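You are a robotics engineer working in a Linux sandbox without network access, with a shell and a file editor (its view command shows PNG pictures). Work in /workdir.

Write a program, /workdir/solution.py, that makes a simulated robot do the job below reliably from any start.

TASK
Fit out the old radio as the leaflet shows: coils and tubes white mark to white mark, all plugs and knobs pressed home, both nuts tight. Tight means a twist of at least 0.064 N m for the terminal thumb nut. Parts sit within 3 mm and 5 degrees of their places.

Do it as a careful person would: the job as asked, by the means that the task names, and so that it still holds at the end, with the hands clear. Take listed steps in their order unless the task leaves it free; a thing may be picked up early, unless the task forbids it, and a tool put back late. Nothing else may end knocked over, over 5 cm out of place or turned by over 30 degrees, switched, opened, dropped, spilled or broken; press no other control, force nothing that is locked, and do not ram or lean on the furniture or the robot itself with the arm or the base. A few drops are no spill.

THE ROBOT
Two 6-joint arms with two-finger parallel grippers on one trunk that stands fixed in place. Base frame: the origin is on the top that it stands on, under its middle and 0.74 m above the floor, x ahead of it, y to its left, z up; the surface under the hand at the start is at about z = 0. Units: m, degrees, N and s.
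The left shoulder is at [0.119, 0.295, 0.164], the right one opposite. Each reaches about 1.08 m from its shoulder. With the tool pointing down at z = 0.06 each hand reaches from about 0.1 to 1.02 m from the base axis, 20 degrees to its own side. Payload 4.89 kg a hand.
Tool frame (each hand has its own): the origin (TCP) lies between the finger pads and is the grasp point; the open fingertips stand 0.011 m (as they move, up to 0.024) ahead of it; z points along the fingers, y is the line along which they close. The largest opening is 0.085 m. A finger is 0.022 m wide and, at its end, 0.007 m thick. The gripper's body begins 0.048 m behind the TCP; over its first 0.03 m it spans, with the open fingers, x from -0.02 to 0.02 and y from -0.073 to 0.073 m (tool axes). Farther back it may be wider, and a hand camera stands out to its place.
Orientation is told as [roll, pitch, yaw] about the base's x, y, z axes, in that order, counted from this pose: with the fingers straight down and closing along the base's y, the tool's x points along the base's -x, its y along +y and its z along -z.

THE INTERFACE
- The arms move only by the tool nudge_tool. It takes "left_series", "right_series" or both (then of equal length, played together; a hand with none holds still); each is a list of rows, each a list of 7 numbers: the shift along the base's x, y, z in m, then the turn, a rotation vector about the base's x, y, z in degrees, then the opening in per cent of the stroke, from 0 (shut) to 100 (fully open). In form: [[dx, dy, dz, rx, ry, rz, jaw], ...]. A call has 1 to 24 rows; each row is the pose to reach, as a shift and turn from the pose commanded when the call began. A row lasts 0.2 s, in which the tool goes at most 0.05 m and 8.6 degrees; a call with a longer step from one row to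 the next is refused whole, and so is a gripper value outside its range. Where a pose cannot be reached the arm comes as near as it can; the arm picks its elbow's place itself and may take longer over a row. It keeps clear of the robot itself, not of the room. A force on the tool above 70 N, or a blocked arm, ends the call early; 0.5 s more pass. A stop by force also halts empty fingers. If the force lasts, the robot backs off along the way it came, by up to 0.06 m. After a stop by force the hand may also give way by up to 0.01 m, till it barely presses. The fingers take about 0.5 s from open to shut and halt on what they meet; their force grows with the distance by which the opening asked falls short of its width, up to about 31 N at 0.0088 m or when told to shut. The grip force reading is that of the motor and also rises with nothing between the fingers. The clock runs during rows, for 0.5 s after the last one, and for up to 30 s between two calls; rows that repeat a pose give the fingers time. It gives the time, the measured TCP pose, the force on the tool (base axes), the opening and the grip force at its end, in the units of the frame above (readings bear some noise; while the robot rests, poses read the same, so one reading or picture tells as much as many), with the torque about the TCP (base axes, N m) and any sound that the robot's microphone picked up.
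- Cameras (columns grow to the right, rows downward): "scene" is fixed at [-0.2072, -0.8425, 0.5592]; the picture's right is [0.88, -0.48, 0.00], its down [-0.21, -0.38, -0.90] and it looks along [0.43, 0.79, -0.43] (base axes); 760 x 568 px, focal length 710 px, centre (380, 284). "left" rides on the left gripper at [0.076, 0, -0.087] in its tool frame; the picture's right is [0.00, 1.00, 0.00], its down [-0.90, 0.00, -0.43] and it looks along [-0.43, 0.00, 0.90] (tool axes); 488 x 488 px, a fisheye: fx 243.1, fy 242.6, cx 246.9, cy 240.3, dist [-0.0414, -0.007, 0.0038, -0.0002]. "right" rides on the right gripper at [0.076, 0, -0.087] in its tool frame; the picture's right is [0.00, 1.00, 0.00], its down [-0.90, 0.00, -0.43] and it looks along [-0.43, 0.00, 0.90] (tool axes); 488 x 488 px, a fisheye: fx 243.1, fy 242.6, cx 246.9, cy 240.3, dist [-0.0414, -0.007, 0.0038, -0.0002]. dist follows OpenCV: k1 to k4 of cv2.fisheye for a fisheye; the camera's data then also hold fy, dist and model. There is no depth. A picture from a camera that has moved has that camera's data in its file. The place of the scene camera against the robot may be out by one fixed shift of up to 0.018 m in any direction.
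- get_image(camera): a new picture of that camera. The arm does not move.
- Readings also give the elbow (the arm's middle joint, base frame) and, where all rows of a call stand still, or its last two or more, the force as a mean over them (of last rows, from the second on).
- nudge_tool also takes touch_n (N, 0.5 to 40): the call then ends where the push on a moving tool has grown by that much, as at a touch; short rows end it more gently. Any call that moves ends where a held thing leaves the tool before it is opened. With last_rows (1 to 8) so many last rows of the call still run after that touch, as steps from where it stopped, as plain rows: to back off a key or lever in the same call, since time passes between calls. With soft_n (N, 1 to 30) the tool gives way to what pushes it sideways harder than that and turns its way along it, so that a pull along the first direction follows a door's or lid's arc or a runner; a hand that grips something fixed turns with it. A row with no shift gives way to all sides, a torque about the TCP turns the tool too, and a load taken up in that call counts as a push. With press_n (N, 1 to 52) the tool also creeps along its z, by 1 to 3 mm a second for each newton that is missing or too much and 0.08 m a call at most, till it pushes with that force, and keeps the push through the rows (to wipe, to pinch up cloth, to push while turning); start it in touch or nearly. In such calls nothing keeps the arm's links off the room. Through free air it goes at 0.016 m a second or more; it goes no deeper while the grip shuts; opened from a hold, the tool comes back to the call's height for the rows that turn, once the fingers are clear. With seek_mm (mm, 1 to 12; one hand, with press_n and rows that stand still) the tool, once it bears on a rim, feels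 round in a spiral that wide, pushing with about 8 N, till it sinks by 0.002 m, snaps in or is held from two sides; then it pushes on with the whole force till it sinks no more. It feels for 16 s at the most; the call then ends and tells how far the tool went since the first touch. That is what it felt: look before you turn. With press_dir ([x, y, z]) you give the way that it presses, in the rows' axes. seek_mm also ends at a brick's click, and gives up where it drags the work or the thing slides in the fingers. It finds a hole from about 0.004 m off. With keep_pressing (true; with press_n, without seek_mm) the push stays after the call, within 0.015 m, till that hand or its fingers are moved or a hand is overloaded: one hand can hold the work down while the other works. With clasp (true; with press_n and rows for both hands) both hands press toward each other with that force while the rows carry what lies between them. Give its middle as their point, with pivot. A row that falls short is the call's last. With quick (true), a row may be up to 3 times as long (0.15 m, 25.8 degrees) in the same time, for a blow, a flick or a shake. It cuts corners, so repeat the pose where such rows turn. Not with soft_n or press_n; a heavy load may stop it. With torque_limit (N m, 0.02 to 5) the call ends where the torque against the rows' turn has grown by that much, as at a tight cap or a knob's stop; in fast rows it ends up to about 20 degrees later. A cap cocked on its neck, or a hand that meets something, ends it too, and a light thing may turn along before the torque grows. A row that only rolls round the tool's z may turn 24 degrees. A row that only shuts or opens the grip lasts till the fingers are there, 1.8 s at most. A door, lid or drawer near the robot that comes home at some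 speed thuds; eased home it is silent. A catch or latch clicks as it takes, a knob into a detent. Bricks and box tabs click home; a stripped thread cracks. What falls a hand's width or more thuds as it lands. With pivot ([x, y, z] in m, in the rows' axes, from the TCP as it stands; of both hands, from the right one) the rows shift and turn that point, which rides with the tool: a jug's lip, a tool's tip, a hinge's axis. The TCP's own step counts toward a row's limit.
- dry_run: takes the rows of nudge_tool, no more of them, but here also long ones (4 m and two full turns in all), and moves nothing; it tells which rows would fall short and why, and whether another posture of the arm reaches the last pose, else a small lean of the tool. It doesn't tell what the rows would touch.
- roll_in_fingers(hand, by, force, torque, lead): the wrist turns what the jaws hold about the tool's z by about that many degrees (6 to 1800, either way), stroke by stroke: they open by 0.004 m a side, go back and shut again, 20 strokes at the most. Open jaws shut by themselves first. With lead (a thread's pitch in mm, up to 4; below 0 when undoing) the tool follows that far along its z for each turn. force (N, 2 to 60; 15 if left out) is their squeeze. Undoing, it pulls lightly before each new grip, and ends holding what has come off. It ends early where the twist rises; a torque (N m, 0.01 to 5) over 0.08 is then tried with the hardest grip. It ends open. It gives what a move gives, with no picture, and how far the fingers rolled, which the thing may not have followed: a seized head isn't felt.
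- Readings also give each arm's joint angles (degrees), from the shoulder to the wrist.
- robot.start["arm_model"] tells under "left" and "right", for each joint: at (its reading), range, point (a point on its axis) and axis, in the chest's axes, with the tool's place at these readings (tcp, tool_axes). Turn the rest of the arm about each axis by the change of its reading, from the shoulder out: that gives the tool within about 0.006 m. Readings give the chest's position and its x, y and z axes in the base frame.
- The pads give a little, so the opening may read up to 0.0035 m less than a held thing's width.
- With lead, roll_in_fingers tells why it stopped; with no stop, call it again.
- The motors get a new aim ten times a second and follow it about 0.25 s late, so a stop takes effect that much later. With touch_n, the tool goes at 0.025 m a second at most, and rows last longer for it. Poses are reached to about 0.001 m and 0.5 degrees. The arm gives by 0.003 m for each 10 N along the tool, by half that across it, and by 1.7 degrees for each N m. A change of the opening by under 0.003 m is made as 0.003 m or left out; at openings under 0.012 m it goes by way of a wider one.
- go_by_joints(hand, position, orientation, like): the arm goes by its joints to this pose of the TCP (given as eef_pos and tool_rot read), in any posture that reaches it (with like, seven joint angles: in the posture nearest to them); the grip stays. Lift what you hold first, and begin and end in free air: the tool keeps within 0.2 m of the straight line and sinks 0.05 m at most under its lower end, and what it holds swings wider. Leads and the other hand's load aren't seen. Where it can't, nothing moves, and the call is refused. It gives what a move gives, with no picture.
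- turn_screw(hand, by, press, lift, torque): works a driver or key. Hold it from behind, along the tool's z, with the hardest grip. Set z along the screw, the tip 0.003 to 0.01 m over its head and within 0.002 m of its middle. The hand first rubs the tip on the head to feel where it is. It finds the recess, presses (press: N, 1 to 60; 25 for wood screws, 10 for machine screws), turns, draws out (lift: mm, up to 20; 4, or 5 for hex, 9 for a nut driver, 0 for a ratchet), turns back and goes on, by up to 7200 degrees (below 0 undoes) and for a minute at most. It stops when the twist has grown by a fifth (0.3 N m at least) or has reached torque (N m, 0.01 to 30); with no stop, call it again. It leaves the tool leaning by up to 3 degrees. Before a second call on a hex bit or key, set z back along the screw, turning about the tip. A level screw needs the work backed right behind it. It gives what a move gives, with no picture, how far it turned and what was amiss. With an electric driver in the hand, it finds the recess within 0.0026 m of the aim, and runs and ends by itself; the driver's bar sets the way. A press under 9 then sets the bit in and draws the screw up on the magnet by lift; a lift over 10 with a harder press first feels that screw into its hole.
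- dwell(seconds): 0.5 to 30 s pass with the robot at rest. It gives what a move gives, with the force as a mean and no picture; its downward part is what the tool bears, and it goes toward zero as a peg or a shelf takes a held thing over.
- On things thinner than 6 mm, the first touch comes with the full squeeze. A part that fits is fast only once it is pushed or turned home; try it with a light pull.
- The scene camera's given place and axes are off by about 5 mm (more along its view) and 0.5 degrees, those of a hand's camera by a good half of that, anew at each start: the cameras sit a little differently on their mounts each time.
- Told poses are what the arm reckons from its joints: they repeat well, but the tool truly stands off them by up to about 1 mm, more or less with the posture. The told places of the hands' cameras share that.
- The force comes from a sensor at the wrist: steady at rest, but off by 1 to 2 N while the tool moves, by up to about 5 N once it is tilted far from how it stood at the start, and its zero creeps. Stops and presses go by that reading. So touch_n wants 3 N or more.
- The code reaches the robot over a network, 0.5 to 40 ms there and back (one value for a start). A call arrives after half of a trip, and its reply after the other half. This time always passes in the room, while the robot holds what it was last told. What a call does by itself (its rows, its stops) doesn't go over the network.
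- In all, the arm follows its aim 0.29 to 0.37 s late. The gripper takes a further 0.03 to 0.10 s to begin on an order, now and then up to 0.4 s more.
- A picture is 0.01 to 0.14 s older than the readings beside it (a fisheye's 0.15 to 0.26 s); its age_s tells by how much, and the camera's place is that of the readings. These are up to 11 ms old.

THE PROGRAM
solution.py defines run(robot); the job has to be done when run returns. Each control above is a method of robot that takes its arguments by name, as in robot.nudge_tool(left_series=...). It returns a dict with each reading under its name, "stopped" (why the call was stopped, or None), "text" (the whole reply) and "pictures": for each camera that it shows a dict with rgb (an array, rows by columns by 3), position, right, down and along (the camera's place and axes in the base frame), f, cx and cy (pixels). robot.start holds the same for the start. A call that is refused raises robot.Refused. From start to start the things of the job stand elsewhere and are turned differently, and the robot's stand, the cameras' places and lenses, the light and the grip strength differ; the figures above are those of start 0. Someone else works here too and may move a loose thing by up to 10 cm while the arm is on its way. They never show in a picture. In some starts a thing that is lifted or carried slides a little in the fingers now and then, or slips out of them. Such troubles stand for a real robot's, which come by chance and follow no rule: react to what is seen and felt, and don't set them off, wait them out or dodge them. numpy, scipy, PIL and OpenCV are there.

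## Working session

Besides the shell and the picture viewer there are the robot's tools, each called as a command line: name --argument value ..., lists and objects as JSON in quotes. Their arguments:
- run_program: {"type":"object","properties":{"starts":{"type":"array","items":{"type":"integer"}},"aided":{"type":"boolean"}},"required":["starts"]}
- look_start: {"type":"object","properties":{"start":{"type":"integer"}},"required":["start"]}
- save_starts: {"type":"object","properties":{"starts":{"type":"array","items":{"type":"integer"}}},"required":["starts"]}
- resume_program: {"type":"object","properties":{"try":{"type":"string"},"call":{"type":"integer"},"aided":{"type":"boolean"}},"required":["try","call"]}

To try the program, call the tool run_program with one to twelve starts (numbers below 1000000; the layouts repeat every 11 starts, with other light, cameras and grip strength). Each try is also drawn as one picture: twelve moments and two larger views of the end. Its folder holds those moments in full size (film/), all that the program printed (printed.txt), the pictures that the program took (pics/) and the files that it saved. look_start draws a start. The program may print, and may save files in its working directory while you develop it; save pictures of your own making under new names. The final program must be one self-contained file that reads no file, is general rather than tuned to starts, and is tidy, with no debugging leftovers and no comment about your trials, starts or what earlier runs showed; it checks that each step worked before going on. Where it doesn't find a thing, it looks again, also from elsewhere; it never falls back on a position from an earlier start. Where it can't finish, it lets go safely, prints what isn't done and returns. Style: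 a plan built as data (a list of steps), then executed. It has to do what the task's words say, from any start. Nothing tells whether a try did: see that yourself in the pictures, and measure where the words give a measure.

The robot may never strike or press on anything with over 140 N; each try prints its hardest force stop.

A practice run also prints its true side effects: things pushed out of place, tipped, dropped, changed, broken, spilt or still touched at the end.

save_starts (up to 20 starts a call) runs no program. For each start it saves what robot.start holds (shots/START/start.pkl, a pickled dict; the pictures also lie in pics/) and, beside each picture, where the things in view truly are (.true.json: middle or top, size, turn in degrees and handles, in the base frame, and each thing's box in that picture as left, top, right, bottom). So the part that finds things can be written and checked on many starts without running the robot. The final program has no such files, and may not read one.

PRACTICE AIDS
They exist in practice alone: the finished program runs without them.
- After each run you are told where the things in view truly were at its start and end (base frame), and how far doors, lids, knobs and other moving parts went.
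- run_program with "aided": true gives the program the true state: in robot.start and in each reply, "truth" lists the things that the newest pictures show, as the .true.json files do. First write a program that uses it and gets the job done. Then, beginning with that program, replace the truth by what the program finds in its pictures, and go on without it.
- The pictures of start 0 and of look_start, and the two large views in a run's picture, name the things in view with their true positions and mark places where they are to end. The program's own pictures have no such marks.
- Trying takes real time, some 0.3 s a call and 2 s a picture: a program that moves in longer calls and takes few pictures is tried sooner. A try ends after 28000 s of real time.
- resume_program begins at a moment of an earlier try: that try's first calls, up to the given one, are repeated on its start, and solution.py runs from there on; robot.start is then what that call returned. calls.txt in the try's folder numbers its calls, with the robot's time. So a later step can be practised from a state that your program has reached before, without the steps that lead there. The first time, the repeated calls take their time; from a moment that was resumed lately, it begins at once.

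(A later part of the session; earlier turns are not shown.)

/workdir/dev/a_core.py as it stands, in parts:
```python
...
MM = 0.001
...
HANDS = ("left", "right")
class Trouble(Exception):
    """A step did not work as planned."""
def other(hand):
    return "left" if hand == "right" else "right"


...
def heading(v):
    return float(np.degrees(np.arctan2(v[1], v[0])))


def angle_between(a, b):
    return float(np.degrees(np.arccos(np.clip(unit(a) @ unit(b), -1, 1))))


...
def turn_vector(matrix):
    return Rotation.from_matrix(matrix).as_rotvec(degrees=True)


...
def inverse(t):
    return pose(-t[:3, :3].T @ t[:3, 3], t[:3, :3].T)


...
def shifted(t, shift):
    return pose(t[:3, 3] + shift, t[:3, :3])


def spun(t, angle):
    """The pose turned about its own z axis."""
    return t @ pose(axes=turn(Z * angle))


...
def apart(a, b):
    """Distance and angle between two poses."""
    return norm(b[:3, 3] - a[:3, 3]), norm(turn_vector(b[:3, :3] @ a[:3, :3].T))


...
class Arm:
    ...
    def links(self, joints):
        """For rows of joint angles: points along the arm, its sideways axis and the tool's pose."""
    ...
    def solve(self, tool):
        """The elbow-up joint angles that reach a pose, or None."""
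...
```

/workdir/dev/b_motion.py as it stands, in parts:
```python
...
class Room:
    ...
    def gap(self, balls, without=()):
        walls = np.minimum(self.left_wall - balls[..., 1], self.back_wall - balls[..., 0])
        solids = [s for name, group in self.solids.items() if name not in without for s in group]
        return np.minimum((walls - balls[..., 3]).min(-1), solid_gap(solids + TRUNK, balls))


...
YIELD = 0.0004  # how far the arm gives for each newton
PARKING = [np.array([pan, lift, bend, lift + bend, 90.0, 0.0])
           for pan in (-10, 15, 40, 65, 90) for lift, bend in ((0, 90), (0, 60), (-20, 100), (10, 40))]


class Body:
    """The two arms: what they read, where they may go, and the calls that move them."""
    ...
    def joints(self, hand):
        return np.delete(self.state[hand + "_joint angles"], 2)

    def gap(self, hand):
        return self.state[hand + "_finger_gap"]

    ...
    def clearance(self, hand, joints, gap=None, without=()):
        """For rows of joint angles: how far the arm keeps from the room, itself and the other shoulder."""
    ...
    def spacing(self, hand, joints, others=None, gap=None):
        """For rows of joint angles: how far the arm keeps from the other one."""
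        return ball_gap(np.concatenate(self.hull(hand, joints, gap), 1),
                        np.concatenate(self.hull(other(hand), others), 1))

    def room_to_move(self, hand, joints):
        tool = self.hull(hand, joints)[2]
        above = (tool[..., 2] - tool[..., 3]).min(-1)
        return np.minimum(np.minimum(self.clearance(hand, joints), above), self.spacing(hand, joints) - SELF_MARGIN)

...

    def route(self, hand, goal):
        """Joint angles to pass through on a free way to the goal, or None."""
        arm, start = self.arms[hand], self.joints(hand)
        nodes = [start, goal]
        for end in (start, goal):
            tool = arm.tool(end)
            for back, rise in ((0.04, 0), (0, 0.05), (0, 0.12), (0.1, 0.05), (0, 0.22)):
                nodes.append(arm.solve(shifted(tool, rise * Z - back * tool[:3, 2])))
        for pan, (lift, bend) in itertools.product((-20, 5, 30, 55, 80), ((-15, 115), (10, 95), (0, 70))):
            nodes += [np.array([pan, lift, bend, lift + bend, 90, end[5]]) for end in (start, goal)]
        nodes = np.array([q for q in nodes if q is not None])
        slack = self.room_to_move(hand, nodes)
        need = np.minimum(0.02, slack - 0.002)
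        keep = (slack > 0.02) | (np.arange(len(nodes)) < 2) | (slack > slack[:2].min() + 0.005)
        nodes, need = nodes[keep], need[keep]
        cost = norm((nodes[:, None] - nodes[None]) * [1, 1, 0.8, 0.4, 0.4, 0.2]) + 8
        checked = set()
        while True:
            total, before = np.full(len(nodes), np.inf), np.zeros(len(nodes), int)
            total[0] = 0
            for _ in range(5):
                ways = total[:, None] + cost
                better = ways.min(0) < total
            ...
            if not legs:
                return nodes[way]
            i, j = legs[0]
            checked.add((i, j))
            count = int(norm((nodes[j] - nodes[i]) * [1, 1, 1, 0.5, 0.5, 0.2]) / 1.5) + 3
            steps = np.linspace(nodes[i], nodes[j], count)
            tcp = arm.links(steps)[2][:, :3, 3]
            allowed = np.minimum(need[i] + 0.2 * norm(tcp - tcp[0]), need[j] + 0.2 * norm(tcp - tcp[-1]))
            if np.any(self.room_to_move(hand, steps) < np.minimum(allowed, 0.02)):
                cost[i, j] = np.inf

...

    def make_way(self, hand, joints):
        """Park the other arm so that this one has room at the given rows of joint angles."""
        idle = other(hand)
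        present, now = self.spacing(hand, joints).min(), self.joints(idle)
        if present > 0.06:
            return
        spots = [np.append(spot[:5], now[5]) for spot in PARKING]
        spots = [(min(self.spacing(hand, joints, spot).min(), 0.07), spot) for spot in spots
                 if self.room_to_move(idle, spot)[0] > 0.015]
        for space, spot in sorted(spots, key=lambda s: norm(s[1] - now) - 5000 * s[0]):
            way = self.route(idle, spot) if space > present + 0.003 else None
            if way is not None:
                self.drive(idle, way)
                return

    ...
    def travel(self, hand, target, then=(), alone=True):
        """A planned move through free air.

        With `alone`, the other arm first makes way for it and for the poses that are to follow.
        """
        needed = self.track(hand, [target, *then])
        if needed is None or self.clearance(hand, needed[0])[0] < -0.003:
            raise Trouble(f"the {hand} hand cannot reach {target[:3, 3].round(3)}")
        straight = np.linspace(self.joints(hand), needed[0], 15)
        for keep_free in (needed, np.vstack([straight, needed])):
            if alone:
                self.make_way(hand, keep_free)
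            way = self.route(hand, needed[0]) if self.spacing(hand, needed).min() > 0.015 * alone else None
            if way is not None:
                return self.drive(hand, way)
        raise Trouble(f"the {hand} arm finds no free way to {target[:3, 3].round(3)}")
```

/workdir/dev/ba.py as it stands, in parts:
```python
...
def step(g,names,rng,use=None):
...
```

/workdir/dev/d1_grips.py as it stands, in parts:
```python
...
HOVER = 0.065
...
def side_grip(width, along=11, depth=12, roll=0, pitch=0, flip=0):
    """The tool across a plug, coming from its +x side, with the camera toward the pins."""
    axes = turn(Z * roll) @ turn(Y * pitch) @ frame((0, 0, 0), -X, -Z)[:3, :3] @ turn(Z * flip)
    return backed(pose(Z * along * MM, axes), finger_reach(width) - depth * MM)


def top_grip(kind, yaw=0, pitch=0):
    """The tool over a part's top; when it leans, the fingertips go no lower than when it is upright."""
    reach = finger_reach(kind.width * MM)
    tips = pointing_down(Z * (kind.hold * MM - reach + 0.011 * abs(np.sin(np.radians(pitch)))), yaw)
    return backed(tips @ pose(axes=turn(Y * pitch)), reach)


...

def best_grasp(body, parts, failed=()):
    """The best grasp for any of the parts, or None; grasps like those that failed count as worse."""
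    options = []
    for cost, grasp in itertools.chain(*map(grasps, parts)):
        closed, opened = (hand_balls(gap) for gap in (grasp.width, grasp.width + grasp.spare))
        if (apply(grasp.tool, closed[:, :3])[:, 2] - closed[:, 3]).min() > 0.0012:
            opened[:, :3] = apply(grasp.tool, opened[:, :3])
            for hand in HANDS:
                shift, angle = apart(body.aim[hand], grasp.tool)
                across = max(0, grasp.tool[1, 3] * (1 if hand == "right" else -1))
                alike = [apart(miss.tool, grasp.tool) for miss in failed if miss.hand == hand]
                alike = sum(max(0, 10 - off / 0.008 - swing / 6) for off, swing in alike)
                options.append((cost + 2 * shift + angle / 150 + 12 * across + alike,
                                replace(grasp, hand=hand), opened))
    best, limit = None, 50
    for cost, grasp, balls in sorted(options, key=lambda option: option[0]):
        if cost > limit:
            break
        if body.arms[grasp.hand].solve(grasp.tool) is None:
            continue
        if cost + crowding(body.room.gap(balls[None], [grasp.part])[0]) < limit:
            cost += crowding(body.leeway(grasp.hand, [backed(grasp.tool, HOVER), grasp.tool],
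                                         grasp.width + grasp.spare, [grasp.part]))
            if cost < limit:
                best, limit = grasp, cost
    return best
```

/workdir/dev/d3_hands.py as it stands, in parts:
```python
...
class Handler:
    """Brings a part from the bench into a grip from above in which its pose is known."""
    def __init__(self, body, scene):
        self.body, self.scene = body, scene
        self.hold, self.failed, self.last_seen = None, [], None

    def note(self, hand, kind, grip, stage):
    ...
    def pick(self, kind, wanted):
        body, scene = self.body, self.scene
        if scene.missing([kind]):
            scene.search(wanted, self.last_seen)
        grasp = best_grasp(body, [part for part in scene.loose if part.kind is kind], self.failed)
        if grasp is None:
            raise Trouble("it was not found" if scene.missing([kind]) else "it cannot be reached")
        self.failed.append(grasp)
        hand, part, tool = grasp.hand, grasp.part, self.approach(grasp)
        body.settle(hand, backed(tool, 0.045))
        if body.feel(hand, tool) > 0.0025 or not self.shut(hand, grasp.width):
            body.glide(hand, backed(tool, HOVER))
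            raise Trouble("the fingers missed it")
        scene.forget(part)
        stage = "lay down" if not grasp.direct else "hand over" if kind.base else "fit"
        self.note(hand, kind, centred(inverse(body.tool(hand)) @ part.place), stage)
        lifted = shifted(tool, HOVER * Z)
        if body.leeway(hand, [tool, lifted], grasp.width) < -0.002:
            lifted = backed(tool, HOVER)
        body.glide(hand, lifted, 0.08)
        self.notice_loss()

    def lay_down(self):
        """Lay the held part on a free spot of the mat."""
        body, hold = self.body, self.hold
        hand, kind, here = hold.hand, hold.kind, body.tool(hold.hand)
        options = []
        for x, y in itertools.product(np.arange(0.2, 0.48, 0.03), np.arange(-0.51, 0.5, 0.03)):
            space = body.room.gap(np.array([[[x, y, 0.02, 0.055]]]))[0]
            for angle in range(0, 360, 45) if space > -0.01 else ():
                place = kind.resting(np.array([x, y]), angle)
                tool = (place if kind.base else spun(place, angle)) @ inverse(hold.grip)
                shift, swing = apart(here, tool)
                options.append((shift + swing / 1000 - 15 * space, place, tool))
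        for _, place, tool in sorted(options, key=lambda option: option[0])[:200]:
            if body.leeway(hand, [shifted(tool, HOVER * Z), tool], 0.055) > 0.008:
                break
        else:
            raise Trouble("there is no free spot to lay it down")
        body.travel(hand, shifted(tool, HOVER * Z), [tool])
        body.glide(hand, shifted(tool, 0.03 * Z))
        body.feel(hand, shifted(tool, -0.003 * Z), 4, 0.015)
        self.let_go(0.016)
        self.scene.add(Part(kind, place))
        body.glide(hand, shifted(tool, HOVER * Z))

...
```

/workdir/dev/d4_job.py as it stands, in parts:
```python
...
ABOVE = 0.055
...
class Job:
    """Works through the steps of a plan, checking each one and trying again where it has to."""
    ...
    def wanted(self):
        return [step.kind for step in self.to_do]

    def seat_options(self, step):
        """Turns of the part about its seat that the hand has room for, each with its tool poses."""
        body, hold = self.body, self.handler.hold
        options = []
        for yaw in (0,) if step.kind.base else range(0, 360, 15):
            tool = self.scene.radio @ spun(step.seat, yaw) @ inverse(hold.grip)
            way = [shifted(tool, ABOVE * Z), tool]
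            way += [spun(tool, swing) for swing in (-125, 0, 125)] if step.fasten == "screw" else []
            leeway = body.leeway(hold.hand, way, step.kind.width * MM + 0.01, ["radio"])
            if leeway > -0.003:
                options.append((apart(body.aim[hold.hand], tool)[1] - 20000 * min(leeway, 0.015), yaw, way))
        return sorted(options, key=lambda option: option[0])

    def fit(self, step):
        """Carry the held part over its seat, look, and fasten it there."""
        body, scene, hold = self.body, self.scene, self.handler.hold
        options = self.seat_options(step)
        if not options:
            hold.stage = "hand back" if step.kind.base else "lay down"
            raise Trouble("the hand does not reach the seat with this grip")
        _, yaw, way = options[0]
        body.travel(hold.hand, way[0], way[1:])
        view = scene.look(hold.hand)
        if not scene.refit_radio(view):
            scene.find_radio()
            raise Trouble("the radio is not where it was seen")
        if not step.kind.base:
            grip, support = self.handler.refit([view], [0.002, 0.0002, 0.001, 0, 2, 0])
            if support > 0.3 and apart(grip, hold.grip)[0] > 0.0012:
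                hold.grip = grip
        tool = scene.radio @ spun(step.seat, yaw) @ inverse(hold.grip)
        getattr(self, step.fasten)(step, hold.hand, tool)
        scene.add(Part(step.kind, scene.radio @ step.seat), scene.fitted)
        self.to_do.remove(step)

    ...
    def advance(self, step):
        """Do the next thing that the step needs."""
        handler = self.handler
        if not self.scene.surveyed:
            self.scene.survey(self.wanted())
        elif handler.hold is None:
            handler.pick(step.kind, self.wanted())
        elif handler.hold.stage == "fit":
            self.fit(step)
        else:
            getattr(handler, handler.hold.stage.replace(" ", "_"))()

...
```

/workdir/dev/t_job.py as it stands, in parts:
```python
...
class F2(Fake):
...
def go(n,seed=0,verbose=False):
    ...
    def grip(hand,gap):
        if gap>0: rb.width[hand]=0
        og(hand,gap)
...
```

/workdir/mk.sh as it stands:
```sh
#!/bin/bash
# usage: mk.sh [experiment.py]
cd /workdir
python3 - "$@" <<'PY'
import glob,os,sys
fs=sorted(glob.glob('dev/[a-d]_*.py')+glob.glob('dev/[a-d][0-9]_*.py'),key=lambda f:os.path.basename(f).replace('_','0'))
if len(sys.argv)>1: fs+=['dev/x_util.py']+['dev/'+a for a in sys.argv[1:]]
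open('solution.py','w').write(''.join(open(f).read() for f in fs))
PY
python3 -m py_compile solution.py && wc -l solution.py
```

```bash
cd /workdir/dev && cat > ed.py <<'E'
def sub(f,a,b):
    s=open(f).read(); assert s.count(a)==1,(f,a,s.count(a)); open(f,'w').write(s.replace(a,b))
E
python3 - <<'E'
from ed import sub
sub('b_motion.py','''            if np.any(self.room_to_move(hand, steps) < np.minimum(allowed, 0.02)):''','''            if np.any(self.room_to_move(hand, steps) < np.minimum(allowed, max(min(need[i], need[j]), 0.012))):''')
sub('b_motion.py','''    def make_way(self, hand, joints):''','''    def make_way(self, hand, joints, enough):''')
sub('b_motion.py','if present > 0.06:','if present > enough:')
sub('b_motion.py','spot).min(), 0.07), spot)','spot).min(), enough + 0.01), spot)')
sub('b_motion.py','''        straight = np.linspace(self.joints(hand), needed[0], 15)
        for keep_free in (needed, np.vstack([straight, needed])):
            if alone:
                self.make_way(hand, keep_free)
''','''        whole = np.vstack([np.linspace(self.joints(hand), needed[0], 15), needed])
        for keep_free, enough in ((needed, 0.06), (whole, 0.06), (whole, 0.2)):
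            if alone:
                self.make_way(hand, keep_free, enough)
''')
sub('d1_grips.py','''def best_grasp(body, parts, failed=()):
    """The best grasp for any of the parts, or None; grasps like those that failed count as worse."""''','''def best_grasp(body, parts, suitable, failed):
    """The best grasp for any of the parts, or None.

    Only the suitable hands can go on with a part, and grasps like those that failed count as worse.
    """''')
sub('d1_grips.py','''                options.append((cost + 2 * shift + angle / 150 + 12 * across + alike,
                                replace(grasp, hand=hand), opened))''','''                options.append((cost + 2 * shift + angle / 150 + 12 * across + alike + 12 * (hand not in suitable),
                                replace(grasp, hand=hand, direct=grasp.direct and hand in suitable), opened))''')
sub('d3_hands.py','''        self.hold, self.failed, self.last_seen = None, [], None
''','''        self.hold, self.last_seen = None, None
        self.suitable, self.failed = HANDS, []
''')
sub('d3_hands.py','''part.kind is kind], self.failed)''','''part.kind is kind], self.suitable, self.failed)''')
sub('d3_hands.py','''            if body.leeway(hand, [shifted(tool, HOVER * Z), tool], 0.055) > 0.008:
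                break
''','''            free = {h for h in HANDS if body.leeway(h, [shifted(tool, HOVER * Z), tool], 0.055) > 0.008}
            if hand in free and free & set(self.suitable):
                break
''')
sub('d4_job.py','''    def seat_options(self, step):
        """Turns of the part about its seat that the hand has room for, each with its tool poses."""
        body, hold = self.body, self.handler.hold
        options = []
        for yaw in (0,) if step.kind.base else range(0, 360, 15):
            tool = self.scene.radio @ spun(step.seat, yaw) @ inverse(hold.grip)
            way = [shifted(tool, ABOVE * Z), tool]
            way += [spun(tool, swing) for swing in (-125, 0, 125)] if step.fasten == "screw" else []
            leeway = body.leeway(hold.hand, way, step.kind.width * MM + 0.01, ["radio"])
            if leeway > -0.003:
                options.append((apart(body.aim[hold.hand], tool)[1] - 20000 * min(leeway, 0.015), yaw, way))
        return sorted(options, key=lambda option: option[0])
''','''    def seat_options(self, step, hand, grip, yaws=range(0, 360, 15)):
        """The turns of a part about its seat that the hand has room for, best first, each with its way."""
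        options = []
        for yaw in yaws:
            tool = self.scene.radio @ spun(step.seat, yaw) @ inverse(grip)
            way = [shifted(tool, ABOVE * Z), tool]
            way += [spun(tool, swing) for swing in (-125, 0, 125)] if step.fasten == "screw" else []
            leeway = self.body.leeway(hand, way, step.kind.width * MM + 0.01, ["radio"])
            if leeway > -0.003:
                options.append((apart(self.body.aim[hand], tool)[1] - 20000 * min(leeway, 0.015), yaw, way))
        return [option[1:] for option in sorted(options, key=lambda option: option[0])]

    def fetch(self, step):
        """Pick up a part for the step. A plug is picked up by the hand that will not fit it."""
        fitters = [hand for hand in HANDS if len(self.seat_options(step, hand, inverse(top_grip(step.kind)))) > 2]
        self.handler.suitable = [other(hand) if step.kind.base else hand for hand in fitters] or HANDS
        self.handler.pick(step.kind, self.wanted())
''')
sub('d4_job.py','''        options = self.seat_options(step)
''','''        options = self.seat_options(step, hold.hand, hold.grip, [0] if step.kind.base else range(0, 360, 15))
''')
sub('d4_job.py','yaws=range(0, 360, 15)):','yaws):')
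sub('d4_job.py','''        fitters = [hand for hand in HANDS if len(self.seat_options(step, hand, inverse(top_grip(step.kind)))) > 2]
''','''        grip = inverse(top_grip(step.kind))
        fitters = [hand for hand in HANDS if len(self.seat_options(step, hand, grip, range(0, 360, 15))) > 2]
''')
sub('d4_job.py','_, yaw, way = options[0]','yaw, way = options[0]')
sub('d4_job.py','''            handler.pick(step.kind, self.wanted())
        elif''','''            self.fetch(step)
        elif''')
sub('d4_job.py','''            hold.stage = "hand back" if step.kind.base else "lay down"
            raise Trouble("the hand does not reach the seat with this grip")
''','''            hold.stage = "hand back" if step.kind.base else "lay down"
            return
''')
E
for s in 1 2; do (timeout 280 python3 t_job.py $s 0 1 2 3 4 > o1.txt 2>&1 & timeout 280 python3 t_job.py $s 6 7 8 9 10 > o2.txt 2>&1; wait); cat o1.txt o2.txt | grep -v survey; done
```

```text
0 left 0 sim 759 calls 249 cpu 5 gre:lt2w32 red:lt2w32 det:rt15w30 amp:lt2w30 amp:lt2w30 amp:rt15w30 tun:rt0w34 tun:rt0w34 fil:rt0w24 thu:rt0w18 thu:rt0w18
1 left 0 sim 799 calls 268 cpu 6 gre:lt2w32 red:lt2w14 det:lt2w30 amp:lt2w30 amp:lt22w30 amp:lt18w30 tun:rt0w34 tun:r*t15w34 tun:lt0w34 fil:rt0w24 thu:rt0w18 thu:lt0w18
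tuning dial on shaft 2: the left arm finds no free way to [ 0.258 -0.06   0.142]
tuning dial on shaft 2: the left arm finds no free way to [ 0.258 -0.06   0.142]
tuning dial on shaft 2: the left arm finds no free way to [ 0.258 -0.06   0.142]
tuning dial on shaft 2: the left arm finds no free way to [ 0.258 -0.06   0.142]
tuning dial on shaft 2: the left arm finds no free way to [ 0.258 -0.06   0.142]
tuning dial on shaft 2: the left arm finds no free way to [ 0.258 -0.06   0.142]
tuning dial on shaft 2: the left arm finds no free way to [ 0.258 -0.06   0.142]
tuning dial on shaft 2: the left arm finds no free way to [ 0.258 -0.06   0.142]
Clearing away: the left arm finds no free way to [ 0.23  -0.3    0.098]
Clearing away: the left arm finds no free way to [ 0.23  -0.3    0.098]
Clearing away: the left arm finds no free way to [ 0.23  -0.3    0.098]
Clearing away: the left arm finds no free way to [ 0.23  -0.3    0.098]
2 left 4 sim 390 calls 212 cpu 11 gre:lt2w32 red:lt2w32 det:lt23w30 amp:lt2w30 amp:lt2w30 amp:rt15w30 tun:rt0w34 tun:lt0w34
3 left 0 sim 803 calls 265 cpu 6 gre:lt2w32 red:lt2w32 det:lt2w30 amp:lt2w30 amp:lt2w30 amp:rt2w30 tun:rt0w34 tun:lt0w34 fil:rt0w24 thu:rt0w18 thu:r*t28w18 thu:lt0w18
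4 left 0 sim 811 calls 267 cpu 6 gre:lt18w32 red:lt2w32 det:lt2w30 amp:lt2w14 amp:lt2w30 amp:l*t2w37 amp:lt2w30 tun:rt0w34 tun:lt0w34 fil:lt0w24 thu:rt0w18 thu:rt0w18
6 left 0 sim 800 calls 276 cpu 6 gre:lt26w32 red:lt2w32 det:rt18w30 amp:lt2w30 amp:lt2w30 amp:lt2w30 tun:rt0w34 tun:lt0w34 fil:rt0w24 thu:rt0w18 thu:rt0w18
7 left 0 sim 805 calls 268 cpu 7 gre:lt2w32 red:lt18w32 det:rt2w30 amp:lt2w30 amp:lt16w30 amp:rt15w30 tun:rt0w34 tun:lt0w34 fil:rt0w24 thu:rt0w18 thu:r*t0w18 thu:lt0w18
tuning dial on shaft 2: the left arm finds no free way to [ 0.22  -0.094  0.142]
tuning dial on shaft 2: the left arm finds no free way to [ 0.22  -0.094  0.142]
tuning dial on shaft 2: the left arm finds no free way to [ 0.22  -0.094  0.142]
tuning dial on shaft 2: the left arm finds no free way to [ 0.22  -0.094  0.142]
tuning dial on shaft 2: the left arm finds no free way to [ 0.22  -0.094  0.142]
tuning dial on shaft 2: the left arm finds no free way to [ 0.22  -0.094  0.142]
tuning dial on shaft 2: the left arm finds no free way to [ 0.22  -0.094  0.142]
tuning dial on shaft 2: the left arm finds no free way to [ 0.22  -0.094  0.142]
8 left 4 sim 421 calls 244 cpu 7 gre:lt2w32 red:lt18w32 det:lt16w30 amp:lt2w30 amp:lt2w30 amp:lt15w30 tun:rt0w34 tun:lt0w34
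9 left 0 sim 825 calls 262 cpu 6 gre:lt2w32 red:lt2w32 det:lt2w30 amp:lt2w30 amp:lt18w30 amp:lt22w30 tun:rt0w34 tun:rt0w34 fil:lt0w24 thu:lt0w18 thu:rt0w18
10 left 0 sim 1121 calls 445 cpu 19 gre:lt2w32 red:lt2w32 det:lt2w30 amp:l*t2w23 amp:lt2w30 amp:lt2w30 amp:rt15w30 tun:rt0w34 tun:r*t28w34 tun:r*t28w34 tun:r*t28w34 tun:r*t28w34 tun:r*t28w34 tun:r*t28w34 tun:r*t15w34 tun:r*t15w34 tun:r*t15w34 tun:r*t28w34 tun:l*t15w34 tun:l*t15w34 tun:r*t15w34 tun:r*t28w34 tun:r*t28w34 tun:r*t15w34 tun:l*t15w34 tun:lt0w34 fil:rt0w24 thu:rt0w18 thu:rt0w18
0 left 0 sim 745 calls 249 cpu 5 gre:lt2w32 red:rt2w32 det:rt15w30 amp:lt2w30 amp:lt2w30 amp:rt15w30 tun:rt0w34 tun:rt0w34 fil:rt0w24 thu:rt0w18 thu:rt0w18
1 left 0 sim 825 calls 270 cpu 6 gre:lt2w32 red:lt2w14 det:lt2w30 amp:lt2w30 amp:lt22w30 amp:lt18w30 tun:rt0w34 tun:r*t15w34 tun:lt0w34 fil:rt0w24 thu:rt0w18 thu:lt0w18
2 left 0 sim 775 calls 253 cpu 6 gre:lt2w32 red:lt2w32 det:lt23w30 amp:lt2w30 amp:lt2w30 amp:rt15w30 tun:rt0w34 tun:lt0w34 fil:rt0w24 thu:rt0w18 thu:lt0w18
3 left 0 sim 805 calls 269 cpu 7 gre:lt2w32 red:lt2w32 det:lt2w30 amp:lt2w30 amp:lt2w30 amp:rt2w30 tun:lt0w34 tun:lt0w34 fil:rt0w24 thu:rt0w18 thu:r*t28w18 thu:lt0w18
4 left 0 sim 805 calls 268 cpu 7 gre:lt18w32 red:lt2w32 det:lt2w30 amp:lt2w14 amp:lt2w30 amp:l*t2w37 amp:lt2w30 tun:rt0w34 tun:lt0w34 fil:lt0w24 thu:rt0w18 thu:rt0w18
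6 left 0 sim 772 calls 254 cpu 6 gre:lt26w32 red:lt2w32 det:lt18w30 amp:lt2w30 amp:lt2w30 amp:lt2w30 tun:rt0w34 tun:lt0w34 fil:rt0w24 thu:rt0w18 thu:rt0w18
7 left 0 sim 797 calls 267 cpu 7 gre:lt2w32 red:lt18w32 det:rt2w30 amp:lt2w30 amp:lt16w30 amp:rt15w30 tun:rt0w34 tun:lt0w34 fil:rt0w24 thu:rt0w18 thu:r*t0w18 thu:lt0w18
8 left 0 sim 802 calls 272 cpu 7 gre:lt2w32 red:lt18w32 det:lt16w30 amp:lt2w30 amp:lt2w30 amp:lt15w30 tun:rt0w34 tun:lt0w34 fil:r*t15w24 fil:r*t15w24 fil:rt0w24 thu:rt0w18 thu:rt0w18
9 left 0 sim 794 calls 257 cpu 6 gre:lt2w32 red:lt2w32 det:lt2w30 amp:lt2w30 amp:lt18w30 amp:lt22w30 tun:rt0w34 tun:rt0w34 fil:lt0w24 thu:lt0w18 thu:rt0w18
10 left 0 sim 1088 calls 433 cpu 18 gre:lt2w32 red:lt2w32 det:lt2w30 amp:l*t2w23 amp:lt2w30 amp:lt2w30 amp:rt15w30 tun:rt0w34 tun:r*t28w34 tun:r*t28w34 tun:r*t28w34 tun:r*t28w34 tun:r*t28w34 tun:r*t28w34 tun:r*t15w34 tun:r*t15w34 tun:r*t15w34 tun:r*t28w34 tun:l*t15w34 tun:r*t15w34 tun:r*t28w34 tun:r*t28w34 tun:r*t15w34 tun:l*t15w34 tun:lt0w34 fil:rt0w24 thu:rt0w18 thu:rt0w18
```

```bash
cd /workdir/dev && cat > t8.py <<'E'
from t_job import *
ot=Body.travel
def tr(self,hand,target,then=(),alone=True):
    try: return ot(self,hand,target,then,alone)
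    except Trouble:
        q=self.arms[hand].solve(target); print(hand,self.joints(hand).round(),q.round(),'other',self.joints(other(hand)).round(),self.tool(hand)[:3,3],self.tool(other(hand))[:3,3])
        Q=np.linspace(self.joints(hand),q,12); print('clear',self.clearance(hand,Q).round(3),'\nspace',self.spacing(hand,Q).round(3),'\nroom',self.room_to_move(hand,Q).round(3))
        o=other(hand)
        for s in PARKING: print(s[:3],self.room_to_move(o,s).round(3),self.spacing(hand,Q,s).min().round(3),self.route(o,np.append(s[:5],self.joints(o)[5])) is not None)
        print(self.arms[hand].limits)
        sys.exit()
Body.travel=tr
go(int(sys.argv[1]),1)
E
python3 t8.py 2; python3 t8.py 8
```

```text
   survey views 8 37
left [ 79.  27.  94. 121.  90. 109.] [ 53.   9. 112. 121.  90.  82.] other [ 65.   0.  60.  60.  90. -58.] [ 0.0526 -0.223   0.0983] [0.1243 0.035  0.543 ]
clear [ 0.022  0.022  0.022 -0.002 -0.019 -0.021 -0.015 -0.01  -0.002  0.014  0.022  0.022] 
space [0.028 0.033 0.036 0.042 0.048 0.057 0.068 0.079 0.091 0.103 0.1   0.098] 
room [ 0.008  0.013  0.016 -0.002 -0.019 -0.021 -0.015 -0.01  -0.002  0.014  0.022  0.022]
[-10.   0.  90.] [-0.087] -0.067 False
[-10.   0.  60.] [-0.087] -0.067 False
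[-10. -20. 100.] [-0.087] -0.067 False
[-10.  10.  40.] [-0.087] -0.067 False
[15.  0. 90.] [-0.057] -0.043 False
[15.  0. 60.] [-0.057] -0.043 False
[ 15. -20. 100.] [-0.057] -0.043 False
[15. 10. 40.] [-0.061] -0.043 False
[40.  0. 90.] [-0.052] -0.032 False
[40.  0. 60.] [-0.052] -0.032 True
[ 40. -20. 100.] [-0.052] -0.039 True
[40. 10. 40.] [-0.052] -0.032 True
[65.  0. 90.] [-0.077] -0.073 False
[65.  0. 60.] [0.008] 0.028 True
[ 65. -20. 100.] [-0.027] -0.035 False
[65. 10. 40.] [0.007] 0.027 False
[90.  0. 90.] [-0.051] 0.023 False
[90.  0. 60.] [-0.04] 0.074 True
[ 90. -20. 100.] [-0.006] 0.037 False
[90. 10. 40.] [-0.003] 0.074 True
[[-169.  169.]
 [ -94.  111.]
 [   3.  163.]
 [ -65.  272.]
 [-169.  169.]
 [-174.  174.]]
   survey views 8 33
left [ 72.  43.  67. 110.  90. -48.] [ 58.  11. 109. 120.  90. -61.] other [ 65. -20. 100.  80.  90. -65.] [ 0.1716 -0.3437  0.0984] [ 0.0826 -0.0546  0.3894]
clear [0.014 0.022 0.022 0.022 0.022 0.022 0.022 0.022 0.022 0.022 0.022 0.022] 
space [0.024 0.034 0.04  0.049 0.058 0.05  0.035 0.02  0.007 0.001 0.004 0.012] 
room [ 0.004  0.014  0.02   0.022  0.022  0.022  0.015 -0.    -0.013 -0.019 -0.016 -0.008]
[-10.   0.  90.] [-0.052] -0.032 False
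[-10.   0.  60.] [-0.052] -0.032 False
[-10. -20. 100.] [-0.044] -0.024 False
[-10.  10.  40.] [-0.078] -0.058 True
[15.  0. 90.] [-0.005] 0.015 False
[15.  0. 60.] [-0.005] 0.015 False
[ 15. -20. 100.] [-0.005] 0.007 False
[15. 10. 40.] [-0.026] -0.006 False
[40.  0. 90.] [0.004] -0.033 False
[40.  0. 60.] [0.004] 0.024 False
[ 40. -20. 100.] [-0.06] -0.046 False
[40. 10. 40.] [0.004] 0.024 False
[65.  0. 90.] [-0.085] -0.065 True
[65.  0. 60.] [0.003] 0.023 False
[ 65. -20. 100.] [0.004] 0.0 True
[65. 10. 40.] [0.004] 0.024 False
[90.  0. 90.] [-0.051] -0.023 False
[90.  0. 60.] [-0.04] 0.024 False
[ 90. -20. 100.] [-0.006] 0.024 False
[90. 10. 40.] [-0.003] 0.024 False
[[-169.  169.]
 [ -94.  111.]
 [   3.  163.]
 [ -65.  272.]
 [-169.  169.]
 [-174.  174.]]
```

```bash
cd /workdir/dev && python3 - <<'E'
from ed import sub
sub('b_motion.py','''PARKING = [np.array([pan, lift, bend, lift + bend, 90.0, 0.0])
           for pan in (-10, 15, 40, 65, 90) for lift, bend in ((0, 90), (0, 60), (-20, 100), (10, 40))]''',
'''PARKING = [np.array([pan, lift, bend, lift + bend, 90.0, 0.0])
           for pan in range(-10, 120, 20) for lift, bend in ((0, 90), (0, 60), (-20, 100), (-5, 35))]
PARKING += [np.array([pan, -5, 35, 30, 90.0, 0.0]) for pan in (-40, -80, -120, -150)]''')
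sub('b_motion.py','''        for end in (start, goal):
            tool = arm.tool(end)
            for back, rise in ((0.04, 0), (0, 0.05), (0, 0.12), (0.1, 0.05), (0, 0.22)):
                nodes.append(arm.solve(shifted(tool, rise * Z - back * tool[:3, 2])))
        for pan, (lift, bend) in itertools.product((-20, 5, 30, 55, 80), ((-15, 115), (10, 95), (0, 70))):
''','''        for tool in arm.links(np.linspace(start, goal, 4))[2]:
            for back, rise in ((0.04, 0), (0, 0.05), (0, 0.12), (0.1, 0.05), (0, 0.22)):
                nodes.append(arm.solve(shifted(tool, rise * Z - back * tool[:3, 2])))
        for pan, (lift, bend) in itertools.product((-20, 5, 30, 55, 80), ((-15, 115), (10, 95), (0, 70), (-5, 35))):
''')
sub('b_motion.py','''    def route(self, hand, goal):''','''    def route(self, hand, goal, margin=0.02):''')
sub('b_motion.py','''        need = np.minimum(0.02, slack - 0.002)
        keep = (slack > 0.02) | (np.arange(len(nodes)) < 2) | (slack > slack[:2].min() + 0.005)
''','''        need = np.minimum(margin, slack - 0.002)
        keep = (slack > margin) | (np.arange(len(nodes)) < 2) | (slack > slack[:2].min() + 0.004)
''')
sub('b_motion.py','max(min(need[i], need[j]), 0.012)','max(min(need[i], need[j]), 0.6 * margin)')
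sub('b_motion.py','''        for keep_free, enough in ((needed, 0.06), (whole, 0.06), (whole, 0.2)):
''','''        for keep_free, enough, margin in ((needed, 0.06, 0.02), (whole, 0.08, 0.02), (whole, 0.2, 0.007)):
''')
sub('b_motion.py','way = self.route(hand, needed[0]) if','way = self.route(hand, needed[0], margin) if')
sub('b_motion.py','''                 if self.room_to_move(idle, spot)[0] > 0.015]
        for space''','''                 if self.room_to_move(idle, spot)[0] > 0.003]
        for space''')
sub('d3_hands.py','''            free = {h for h in HANDS if body.leeway(h, [shifted(tool, HOVER * Z), tool], 0.055) > 0.008}
            if hand in free and free & set(self.suitable):
                break
''','''            again = place @ (side_grip(kind.base * MM) if kind.base else top_grip(kind))
            if all(max(body.leeway(h, [shifted(at, HOVER * Z), at], 0.055) for h in hands) > 0.009
                   for hands, at in (([hand], tool), (self.suitable, again))):
                break
''')
sub('d3_hands.py','''        for _, place, tool in sorted(options, key=lambda option: option[0])[:200]:''','''        for _, place, tool in sorted(options, key=lambda option: option[0]):''')
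E
for s in 1 3 4; do (timeout 180 python3 t_job.py $s 0 1 2 3 4 > o1.txt 2>&1 & timeout 180 python3 t_job.py $s 6 7 8 9 10 > o2.txt 2>&1; wait); cat o1.txt o2.txt | grep -v survey | uniq | cut -c1-190; done
```

```text
0 left 0 sim 765 calls 249 cpu 7 gre:lt2w32 red:lt2w32 det:rt15w30 amp:lt2w30 amp:lt2w30 amp:rt15w30 tun:rt0w34 tun:rt0w34 fil:rt0w24 thu:rt0w18 thu:rt0w18
1 left 0 sim 800 calls 268 cpu 7 gre:lt2w32 red:lt2w14 det:lt2w30 amp:lt2w30 amp:lt22w30 amp:lt18w30 tun:rt0w34 tun:r*t15w34 tun:lt0w34 fil:rt0w24 thu:rt0w18 thu:lt0w18
2 left 0 sim 794 calls 257 cpu 12 gre:lt2w32 red:lt2w32 det:lt23w30 amp:lt2w30 amp:lt2w30 amp:rt15w30 tun:rt0w34 tun:lt0w34 fil:lt0w24 thu:rt0w18 thu:lt0w18
3 left 0 sim 808 calls 268 cpu 11 gre:lt2w32 red:lt2w32 det:lt2w30 amp:lt2w30 amp:lt2w30 amp:rt2w30 tun:rt0w34 tun:lt0w34 fil:rt0w24 thu:rt0w18 thu:r*t28w18 thu:lt0w18
4 left 0 sim 806 calls 266 cpu 8 gre:lt18w32 red:lt2w32 det:lt2w30 amp:lt2w14 amp:lt2w30 amp:l*t2w37 amp:lt2w30 tun:rt0w34 tun:lt0w34 fil:lt0w24 thu:rt0w18 thu:rt0w18
6 left 0 sim 791 calls 275 cpu 7 gre:lt26w32 red:lt2w32 det:rt18w30 amp:lt2w30 amp:lt2w30 amp:lt2w30 tun:rt0w34 tun:lt0w34 fil:rt0w24 thu:rt0w18 thu:rt0w18
7 left 0 sim 807 calls 269 cpu 9 gre:lt2w32 red:lt18w32 det:rt2w30 amp:lt2w30 amp:lt16w30 amp:rt15w30 tun:rt0w34 tun:lt0w34 fil:rt0w24 thu:rt0w18 thu:r*t0w18 thu:lt0w18
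8 left 0 sim 832 calls 289 cpu 8 gre:lt2w32 red:lt18w32 det:lt16w30 amp:lt2w30 amp:lt2w30 amp:lt15w30 tun:rt0w34 tun:lt0w34 fil:r*t15w24 fil:lt0w24 thu:rt0w18 thu:rt0w18
9 left 0 sim 815 calls 258 cpu 8 gre:lt2w32 red:lt2w32 det:lt2w30 amp:lt2w30 amp:lt18w30 amp:lt22w30 tun:rt0w34 tun:rt0w34 fil:lt0w24 thu:lt0w18 thu:rt0w18
10 left 0 sim 806 calls 274 cpu 8 gre:lt2w32 red:lt2w32 det:lt2w30 amp:l*t2w23 amp:lt2w30 amp:lt2w30 amp:rt15w30 tun:rt0w34 tun:r*t28w34 tun:lt0w34 fil:rt0w24 thu:rt0w18 thu:rt0w18
0 left 0 sim 749 calls 248 cpu 7 gre:lt2w32 red:rt2w32 det:rt15w30 amp:lt2w30 amp:lt2w30 amp:rt15w30 tun:rt0w34 tun:rt0w34 fil:rt0w24 thu:rt0w18 thu:rt0w18
1 left 0 sim 827 calls 290 cpu 7 gre:lt2w32 red:lt2w14 det:lt2w30 amp:lt2w30 amp:lt22w30 amp:lt18w30 tun:rt0w34 tun:r*t15w34 tun:lt0w34 fil:rt0w24 thu:rt0w18 thu:lt0w18
2 left 0 sim 786 calls 255 cpu 12 gre:lt2w32 red:lt2w32 det:lt23w30 amp:lt2w30 amp:lt2w30 amp:rt15w30 tun:rt0w34 tun:lt0w34 fil:lt0w24 thu:rt0w18 thu:lt0w18
3 left 0 sim 799 calls 267 cpu 11 gre:lt2w32 red:lt2w32 det:lt2w30 amp:lt2w30 amp:lt2w30 amp:rt2w30 tun:rt0w34 tun:lt0w34 fil:rt0w24 thu:rt0w18 thu:r*t28w18 thu:lt0w18
4 left 0 sim 802 calls 266 cpu 8 gre:lt18w32 red:lt2w32 det:lt2w30 amp:lt2w14 amp:lt2w30 amp:l*t2w37 amp:lt2w30 tun:rt0w34 tun:lt0w34 fil:lt0w24 thu:rt0w18 thu:rt0w18
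6 left 0 sim 846 calls 282 cpu 8 gre:lt26w32 red:lt2w32 det:lt18w30 amp:lt2w30 amp:lt2w30 amp:lt2w30 tun:rt0w34 tun:lt0w34 fil:rt0w24 thu:rt0w18 thu:rt0w18
7 left 0 sim 801 calls 269 cpu 9 gre:lt2w32 red:lt18w32 det:rt2w30 amp:lt2w30 amp:lt16w30 amp:rt15w30 tun:rt0w34 tun:lt0w34 fil:rt0w24 thu:rt0w18 thu:r*t0w18 thu:lt0w18
8 left 0 sim 769 calls 258 cpu 10 gre:lt2w32 red:lt18w32 det:lt16w30 amp:lt2w30 amp:lt2w30 amp:lt15w30 tun:rt0w34 tun:lt0w34 fil:r*t15w24 fil:rt0w24 thu:rt0w18 thu:rt0w18
9 left 0 sim 834 calls 281 cpu 9 gre:lt2w32 red:lt2w32 det:lt2w30 amp:lt2w30 amp:lt18w30 amp:lt22w30 tun:rt0w34 tun:rt0w34 fil:lt0w24 thu:lt0w18 thu:rt0w18
10 left 0 sim 802 calls 274 cpu 8 gre:lt2w32 red:lt2w32 det:lt2w30 amp:l*t2w23 amp:lt2w30 amp:lt2w30 amp:rt15w30 tun:rt0w34 tun:r*t28w34 tun:lt0w34 fil:rt0w24 thu:rt0w18 thu:rt0w18
0 left 0 sim 747 calls 247 cpu 7 gre:lt2w32 red:rt2w32 det:rt15w30 amp:lt2w30 amp:lt2w30 amp:rt15w30 tun:rt0w34 tun:rt0w34 fil:rt0w24 thu:rt0w18 thu:rt0w18
1 left 0 sim 845 calls 294 cpu 7 gre:lt2w32 red:lt2w14 det:lt2w30 amp:lt2w30 amp:lt22w30 amp:lt18w30 tun:rt0w34 tun:r*t15w34 tun:lt0w34 fil:rt0w24 thu:rt0w18 thu:lt0w18
2 left 0 sim 789 calls 255 cpu 11 gre:lt2w32 red:lt2w32 det:lt23w30 amp:lt2w30 amp:lt2w30 amp:rt15w30 tun:rt0w34 tun:lt0w34 fil:lt0w24 thu:rt0w18 thu:lt0w18
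3 left 0 sim 804 calls 266 cpu 10 gre:lt2w32 red:lt2w32 det:lt2w30 amp:lt2w30 amp:lt2w30 amp:rt2w30 tun:rt0w34 tun:lt0w34 fil:rt0w24 thu:rt0w18 thu:r*t28w18 thu:lt0w18
4 left 0 sim 807 calls 266 cpu 7 gre:lt18w32 red:lt2w32 det:lt2w30 amp:lt2w14 amp:lt2w30 amp:l*t2w37 amp:lt2w30 tun:rt0w34 tun:lt0w34 fil:lt0w24 thu:rt0w18 thu:rt0w18
6 left 0 sim 789 calls 253 cpu 7 gre:lt26w32 red:lt2w32 det:rt18w30 amp:lt2w30 amp:lt2w30 amp:lt2w30 tun:rt0w34 tun:lt0w34 fil:rt0w24 thu:rt0w18 thu:rt0w18
7 left 0 sim 815 calls 269 cpu 10 gre:lt2w32 red:lt18w32 det:rt2w30 amp:lt2w30 amp:lt16w30 amp:rt15w30 tun:rt0w34 tun:lt0w34 fil:rt0w24 thu:rt0w18 thu:r*t0w18 thu:lt0w18
8 left 0 sim 772 calls 261 cpu 11 gre:lt2w32 red:lt18w32 det:lt16w30 amp:lt2w30 amp:lt2w30 amp:lt15w30 tun:rt0w34 tun:lt0w34 fil:r*t15w24 fil:rt0w24 thu:rt0w18 thu:rt0w18
9 left 0 sim 817 calls 258 cpu 7 gre:lt2w32 red:lt2w32 det:lt2w30 amp:lt2w30 amp:lt18w30 amp:lt22w30 tun:rt0w34 tun:rt0w34 fil:lt0w24 thu:lt0w18 thu:rt0w18
10 left 0 sim 802 calls 272 cpu 8 gre:lt2w32 red:lt2w32 det:lt2w30 amp:l*t2w23 amp:lt2w30 amp:lt2w30 amp:rt15w30 tun:rt0w34 tun:r*t28w34 tun:lt0w34 fil:rt0w24 thu:rt0w18 thu:rt0w18
```

```bash
cd /workdir/dev && cat > h_log.py <<'E'

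import sys, os, traceback
LOG=open('log.txt','w',buffering=1); STATE={}
def log(*a): print(*a,file=LOG)
def chain(n=2):
    f=sys._getframe(n); out=[]
    while f and f.f_code.co_name!='carry_out' and len(out)<9:
        if f.f_code.co_name not in ('call','follow','advance','<listcomp>','run','run0','wrapped','slide','<module>'): out.append(f.f_code.co_name)
        f=f.f_back
    return '.'.join(out[::-1])
def r1(v,k=1): return np.round(np.array(v,float),k).tolist()
class Proxy:
    def __init__(s,robot): s.robot=robot; s.n=0; s.start=robot.start; s.Refused=robot.Refused; s.truth=robot.start.get('truth'); s.t0=time.time()
    def __getattr__(s,name):
        def wrapped(**kw):
            r=getattr(s.robot,name)(**kw); s.n+=1; c=chain(); job=STATE.get('job')
            if name=='get_image':
                h=kw['camera']; b=job.body; pic=dict(r['pictures'][h]); pic['rgb']=cv2.imencode('.png',np.asarray(pic['rgb'],np.uint8))[1]
                hold=job.handler.hold; sc=job.scene
                os.makedirs('v',exist_ok=True)
                pickle.dump({'pic':pic,'hand':h,'tool':{k:b.tool(k) for k in HANDS},'gap':{k:b.gap(k) for k in HANDS},'joints':{k:b.joints(k) for k in HANDS},'truth':r.get('truth'),'tag':c,'mounts':dict(sc.mounts),'mats':dict(sc.mats),'radio':sc.radio,'holder':sc.holder,
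                  'hold':hold and (hold.hand,hold.kind.name,hold.grip,hold.stage),'loose':[(p.kind.name,p.place) for p in sc.loose],'fitted':[(p.kind.name,p.place) for p in sc.fitted]},open(f'v/{s.n:04d}.pkl','wb'))
                s.truth=r.get('truth'); log(s.n,c,'IMG',h); return r
            h=kw.get('hand') or ('left' if 'left_series' in kw else 'right')
            o={k:v for k,v in kw.items() if not k.endswith('series') and k!='hand'}
            ex={k:v for k,v in r.items() if k not in ('text','pictures','truth','stopped') and not k.startswith(('left_','right_','chest','time','stopped in')) and 'allow a turn' not in k and v is not None}
            notes=[l for l in r['text'].split('\n') if not l.startswith(('left_','right_','chest','time','stopped in','heard','truth')) and 'allow a turn' not in l]
            log(s.n,c,h[0],f"t={r['time_s']}",r1(np.array(r[h+'_eef_pos'])*1000),r[h+'_tool_rot'],'F',r[h+'_force'],'g',round(r[h+'_finger_gap']*1000,1),r[h+'_grip_force'],o or '',('STOP '+r['stopped'][:110]) if r['stopped'] else '',r.get('heard') or '',' | '.join(notes)[:500])
            return r
        return wrapped
_fit=fit
def fit(shape,place,views,sigma,*a,**k):
    r=_fit(shape,place,views,sigma,*a,**k); c=chain()
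    if 'find_parts' not in c and 'find_board' not in c:
        d=inverse(place)@r[0]; log('   fit',c,f'sup {r[1]:.2f}','d',r1(d[:3,3]*1000),r1(turn_vector(d[:3,:3])),'cam',r1(r[2]*[1e3,1e3,1e3,1,1,1],2) if abs(r[2]).max()>1e-7 else '')
    return r
_carry=Job.carry_out
def carry_out(self,step):
    log('=====',step.name,'wall',round(time.time()-self.body.robot.t0)); return _carry(self,step)
Job.carry_out=carry_out
_init=Job.__init__
def init(self,robot,plan): _init(self,robot,plan); STATE['job']=self
Job.__init__=init
_print=print
def print(*a,**k):
    if 'file' not in k: _print('!!',*a,file=LOG)
    _print(*a,**k)
_approach=Handler.approach
def approach(self,g):
    log('   grasp',g.part.kind.name,g.hand,'direct' if g.direct else 'INDIRECT','at',r1(g.part.middle*1000),'tilt',round(angle_between(g.tool[:3,2],-Z)),'w',round(g.width*1000,1),'spare',g.spare); return _approach(self,g)
Handler.approach=approach
_note=Handler.note
def note(self,hand,kind,grip,stage):
    log('   hold',hand,kind.name,stage,r1(grip[:3,3]*1000),'axis',r1(grip[:3,2],3),'x',round(heading(grip[:3,0]),1)); _note(self,hand,kind,grip,stage)
Handler.note=note
for _n in ('push','screw'):
    def _w(f):
        def wrapped(self,step,hand,tool): log('   home tool',r1(tool[:3,3]*1000)); return f(self,step,hand,tool)
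        return wrapped
    setattr(Job,_n,_w(getattr(Job,_n)))
run0=run
def run(robot):
    p=Proxy(robot)
    try: run0(p)
    except Exception: log(traceback.format_exc()); raise
    _print('wall',round(time.time()-p.t0),'sim',STATE['job'].body.state['time_s'],'calls',p.n)
E
cd /workdir && ./mk.sh h_log.py
```

```text
1893 solution.py
```

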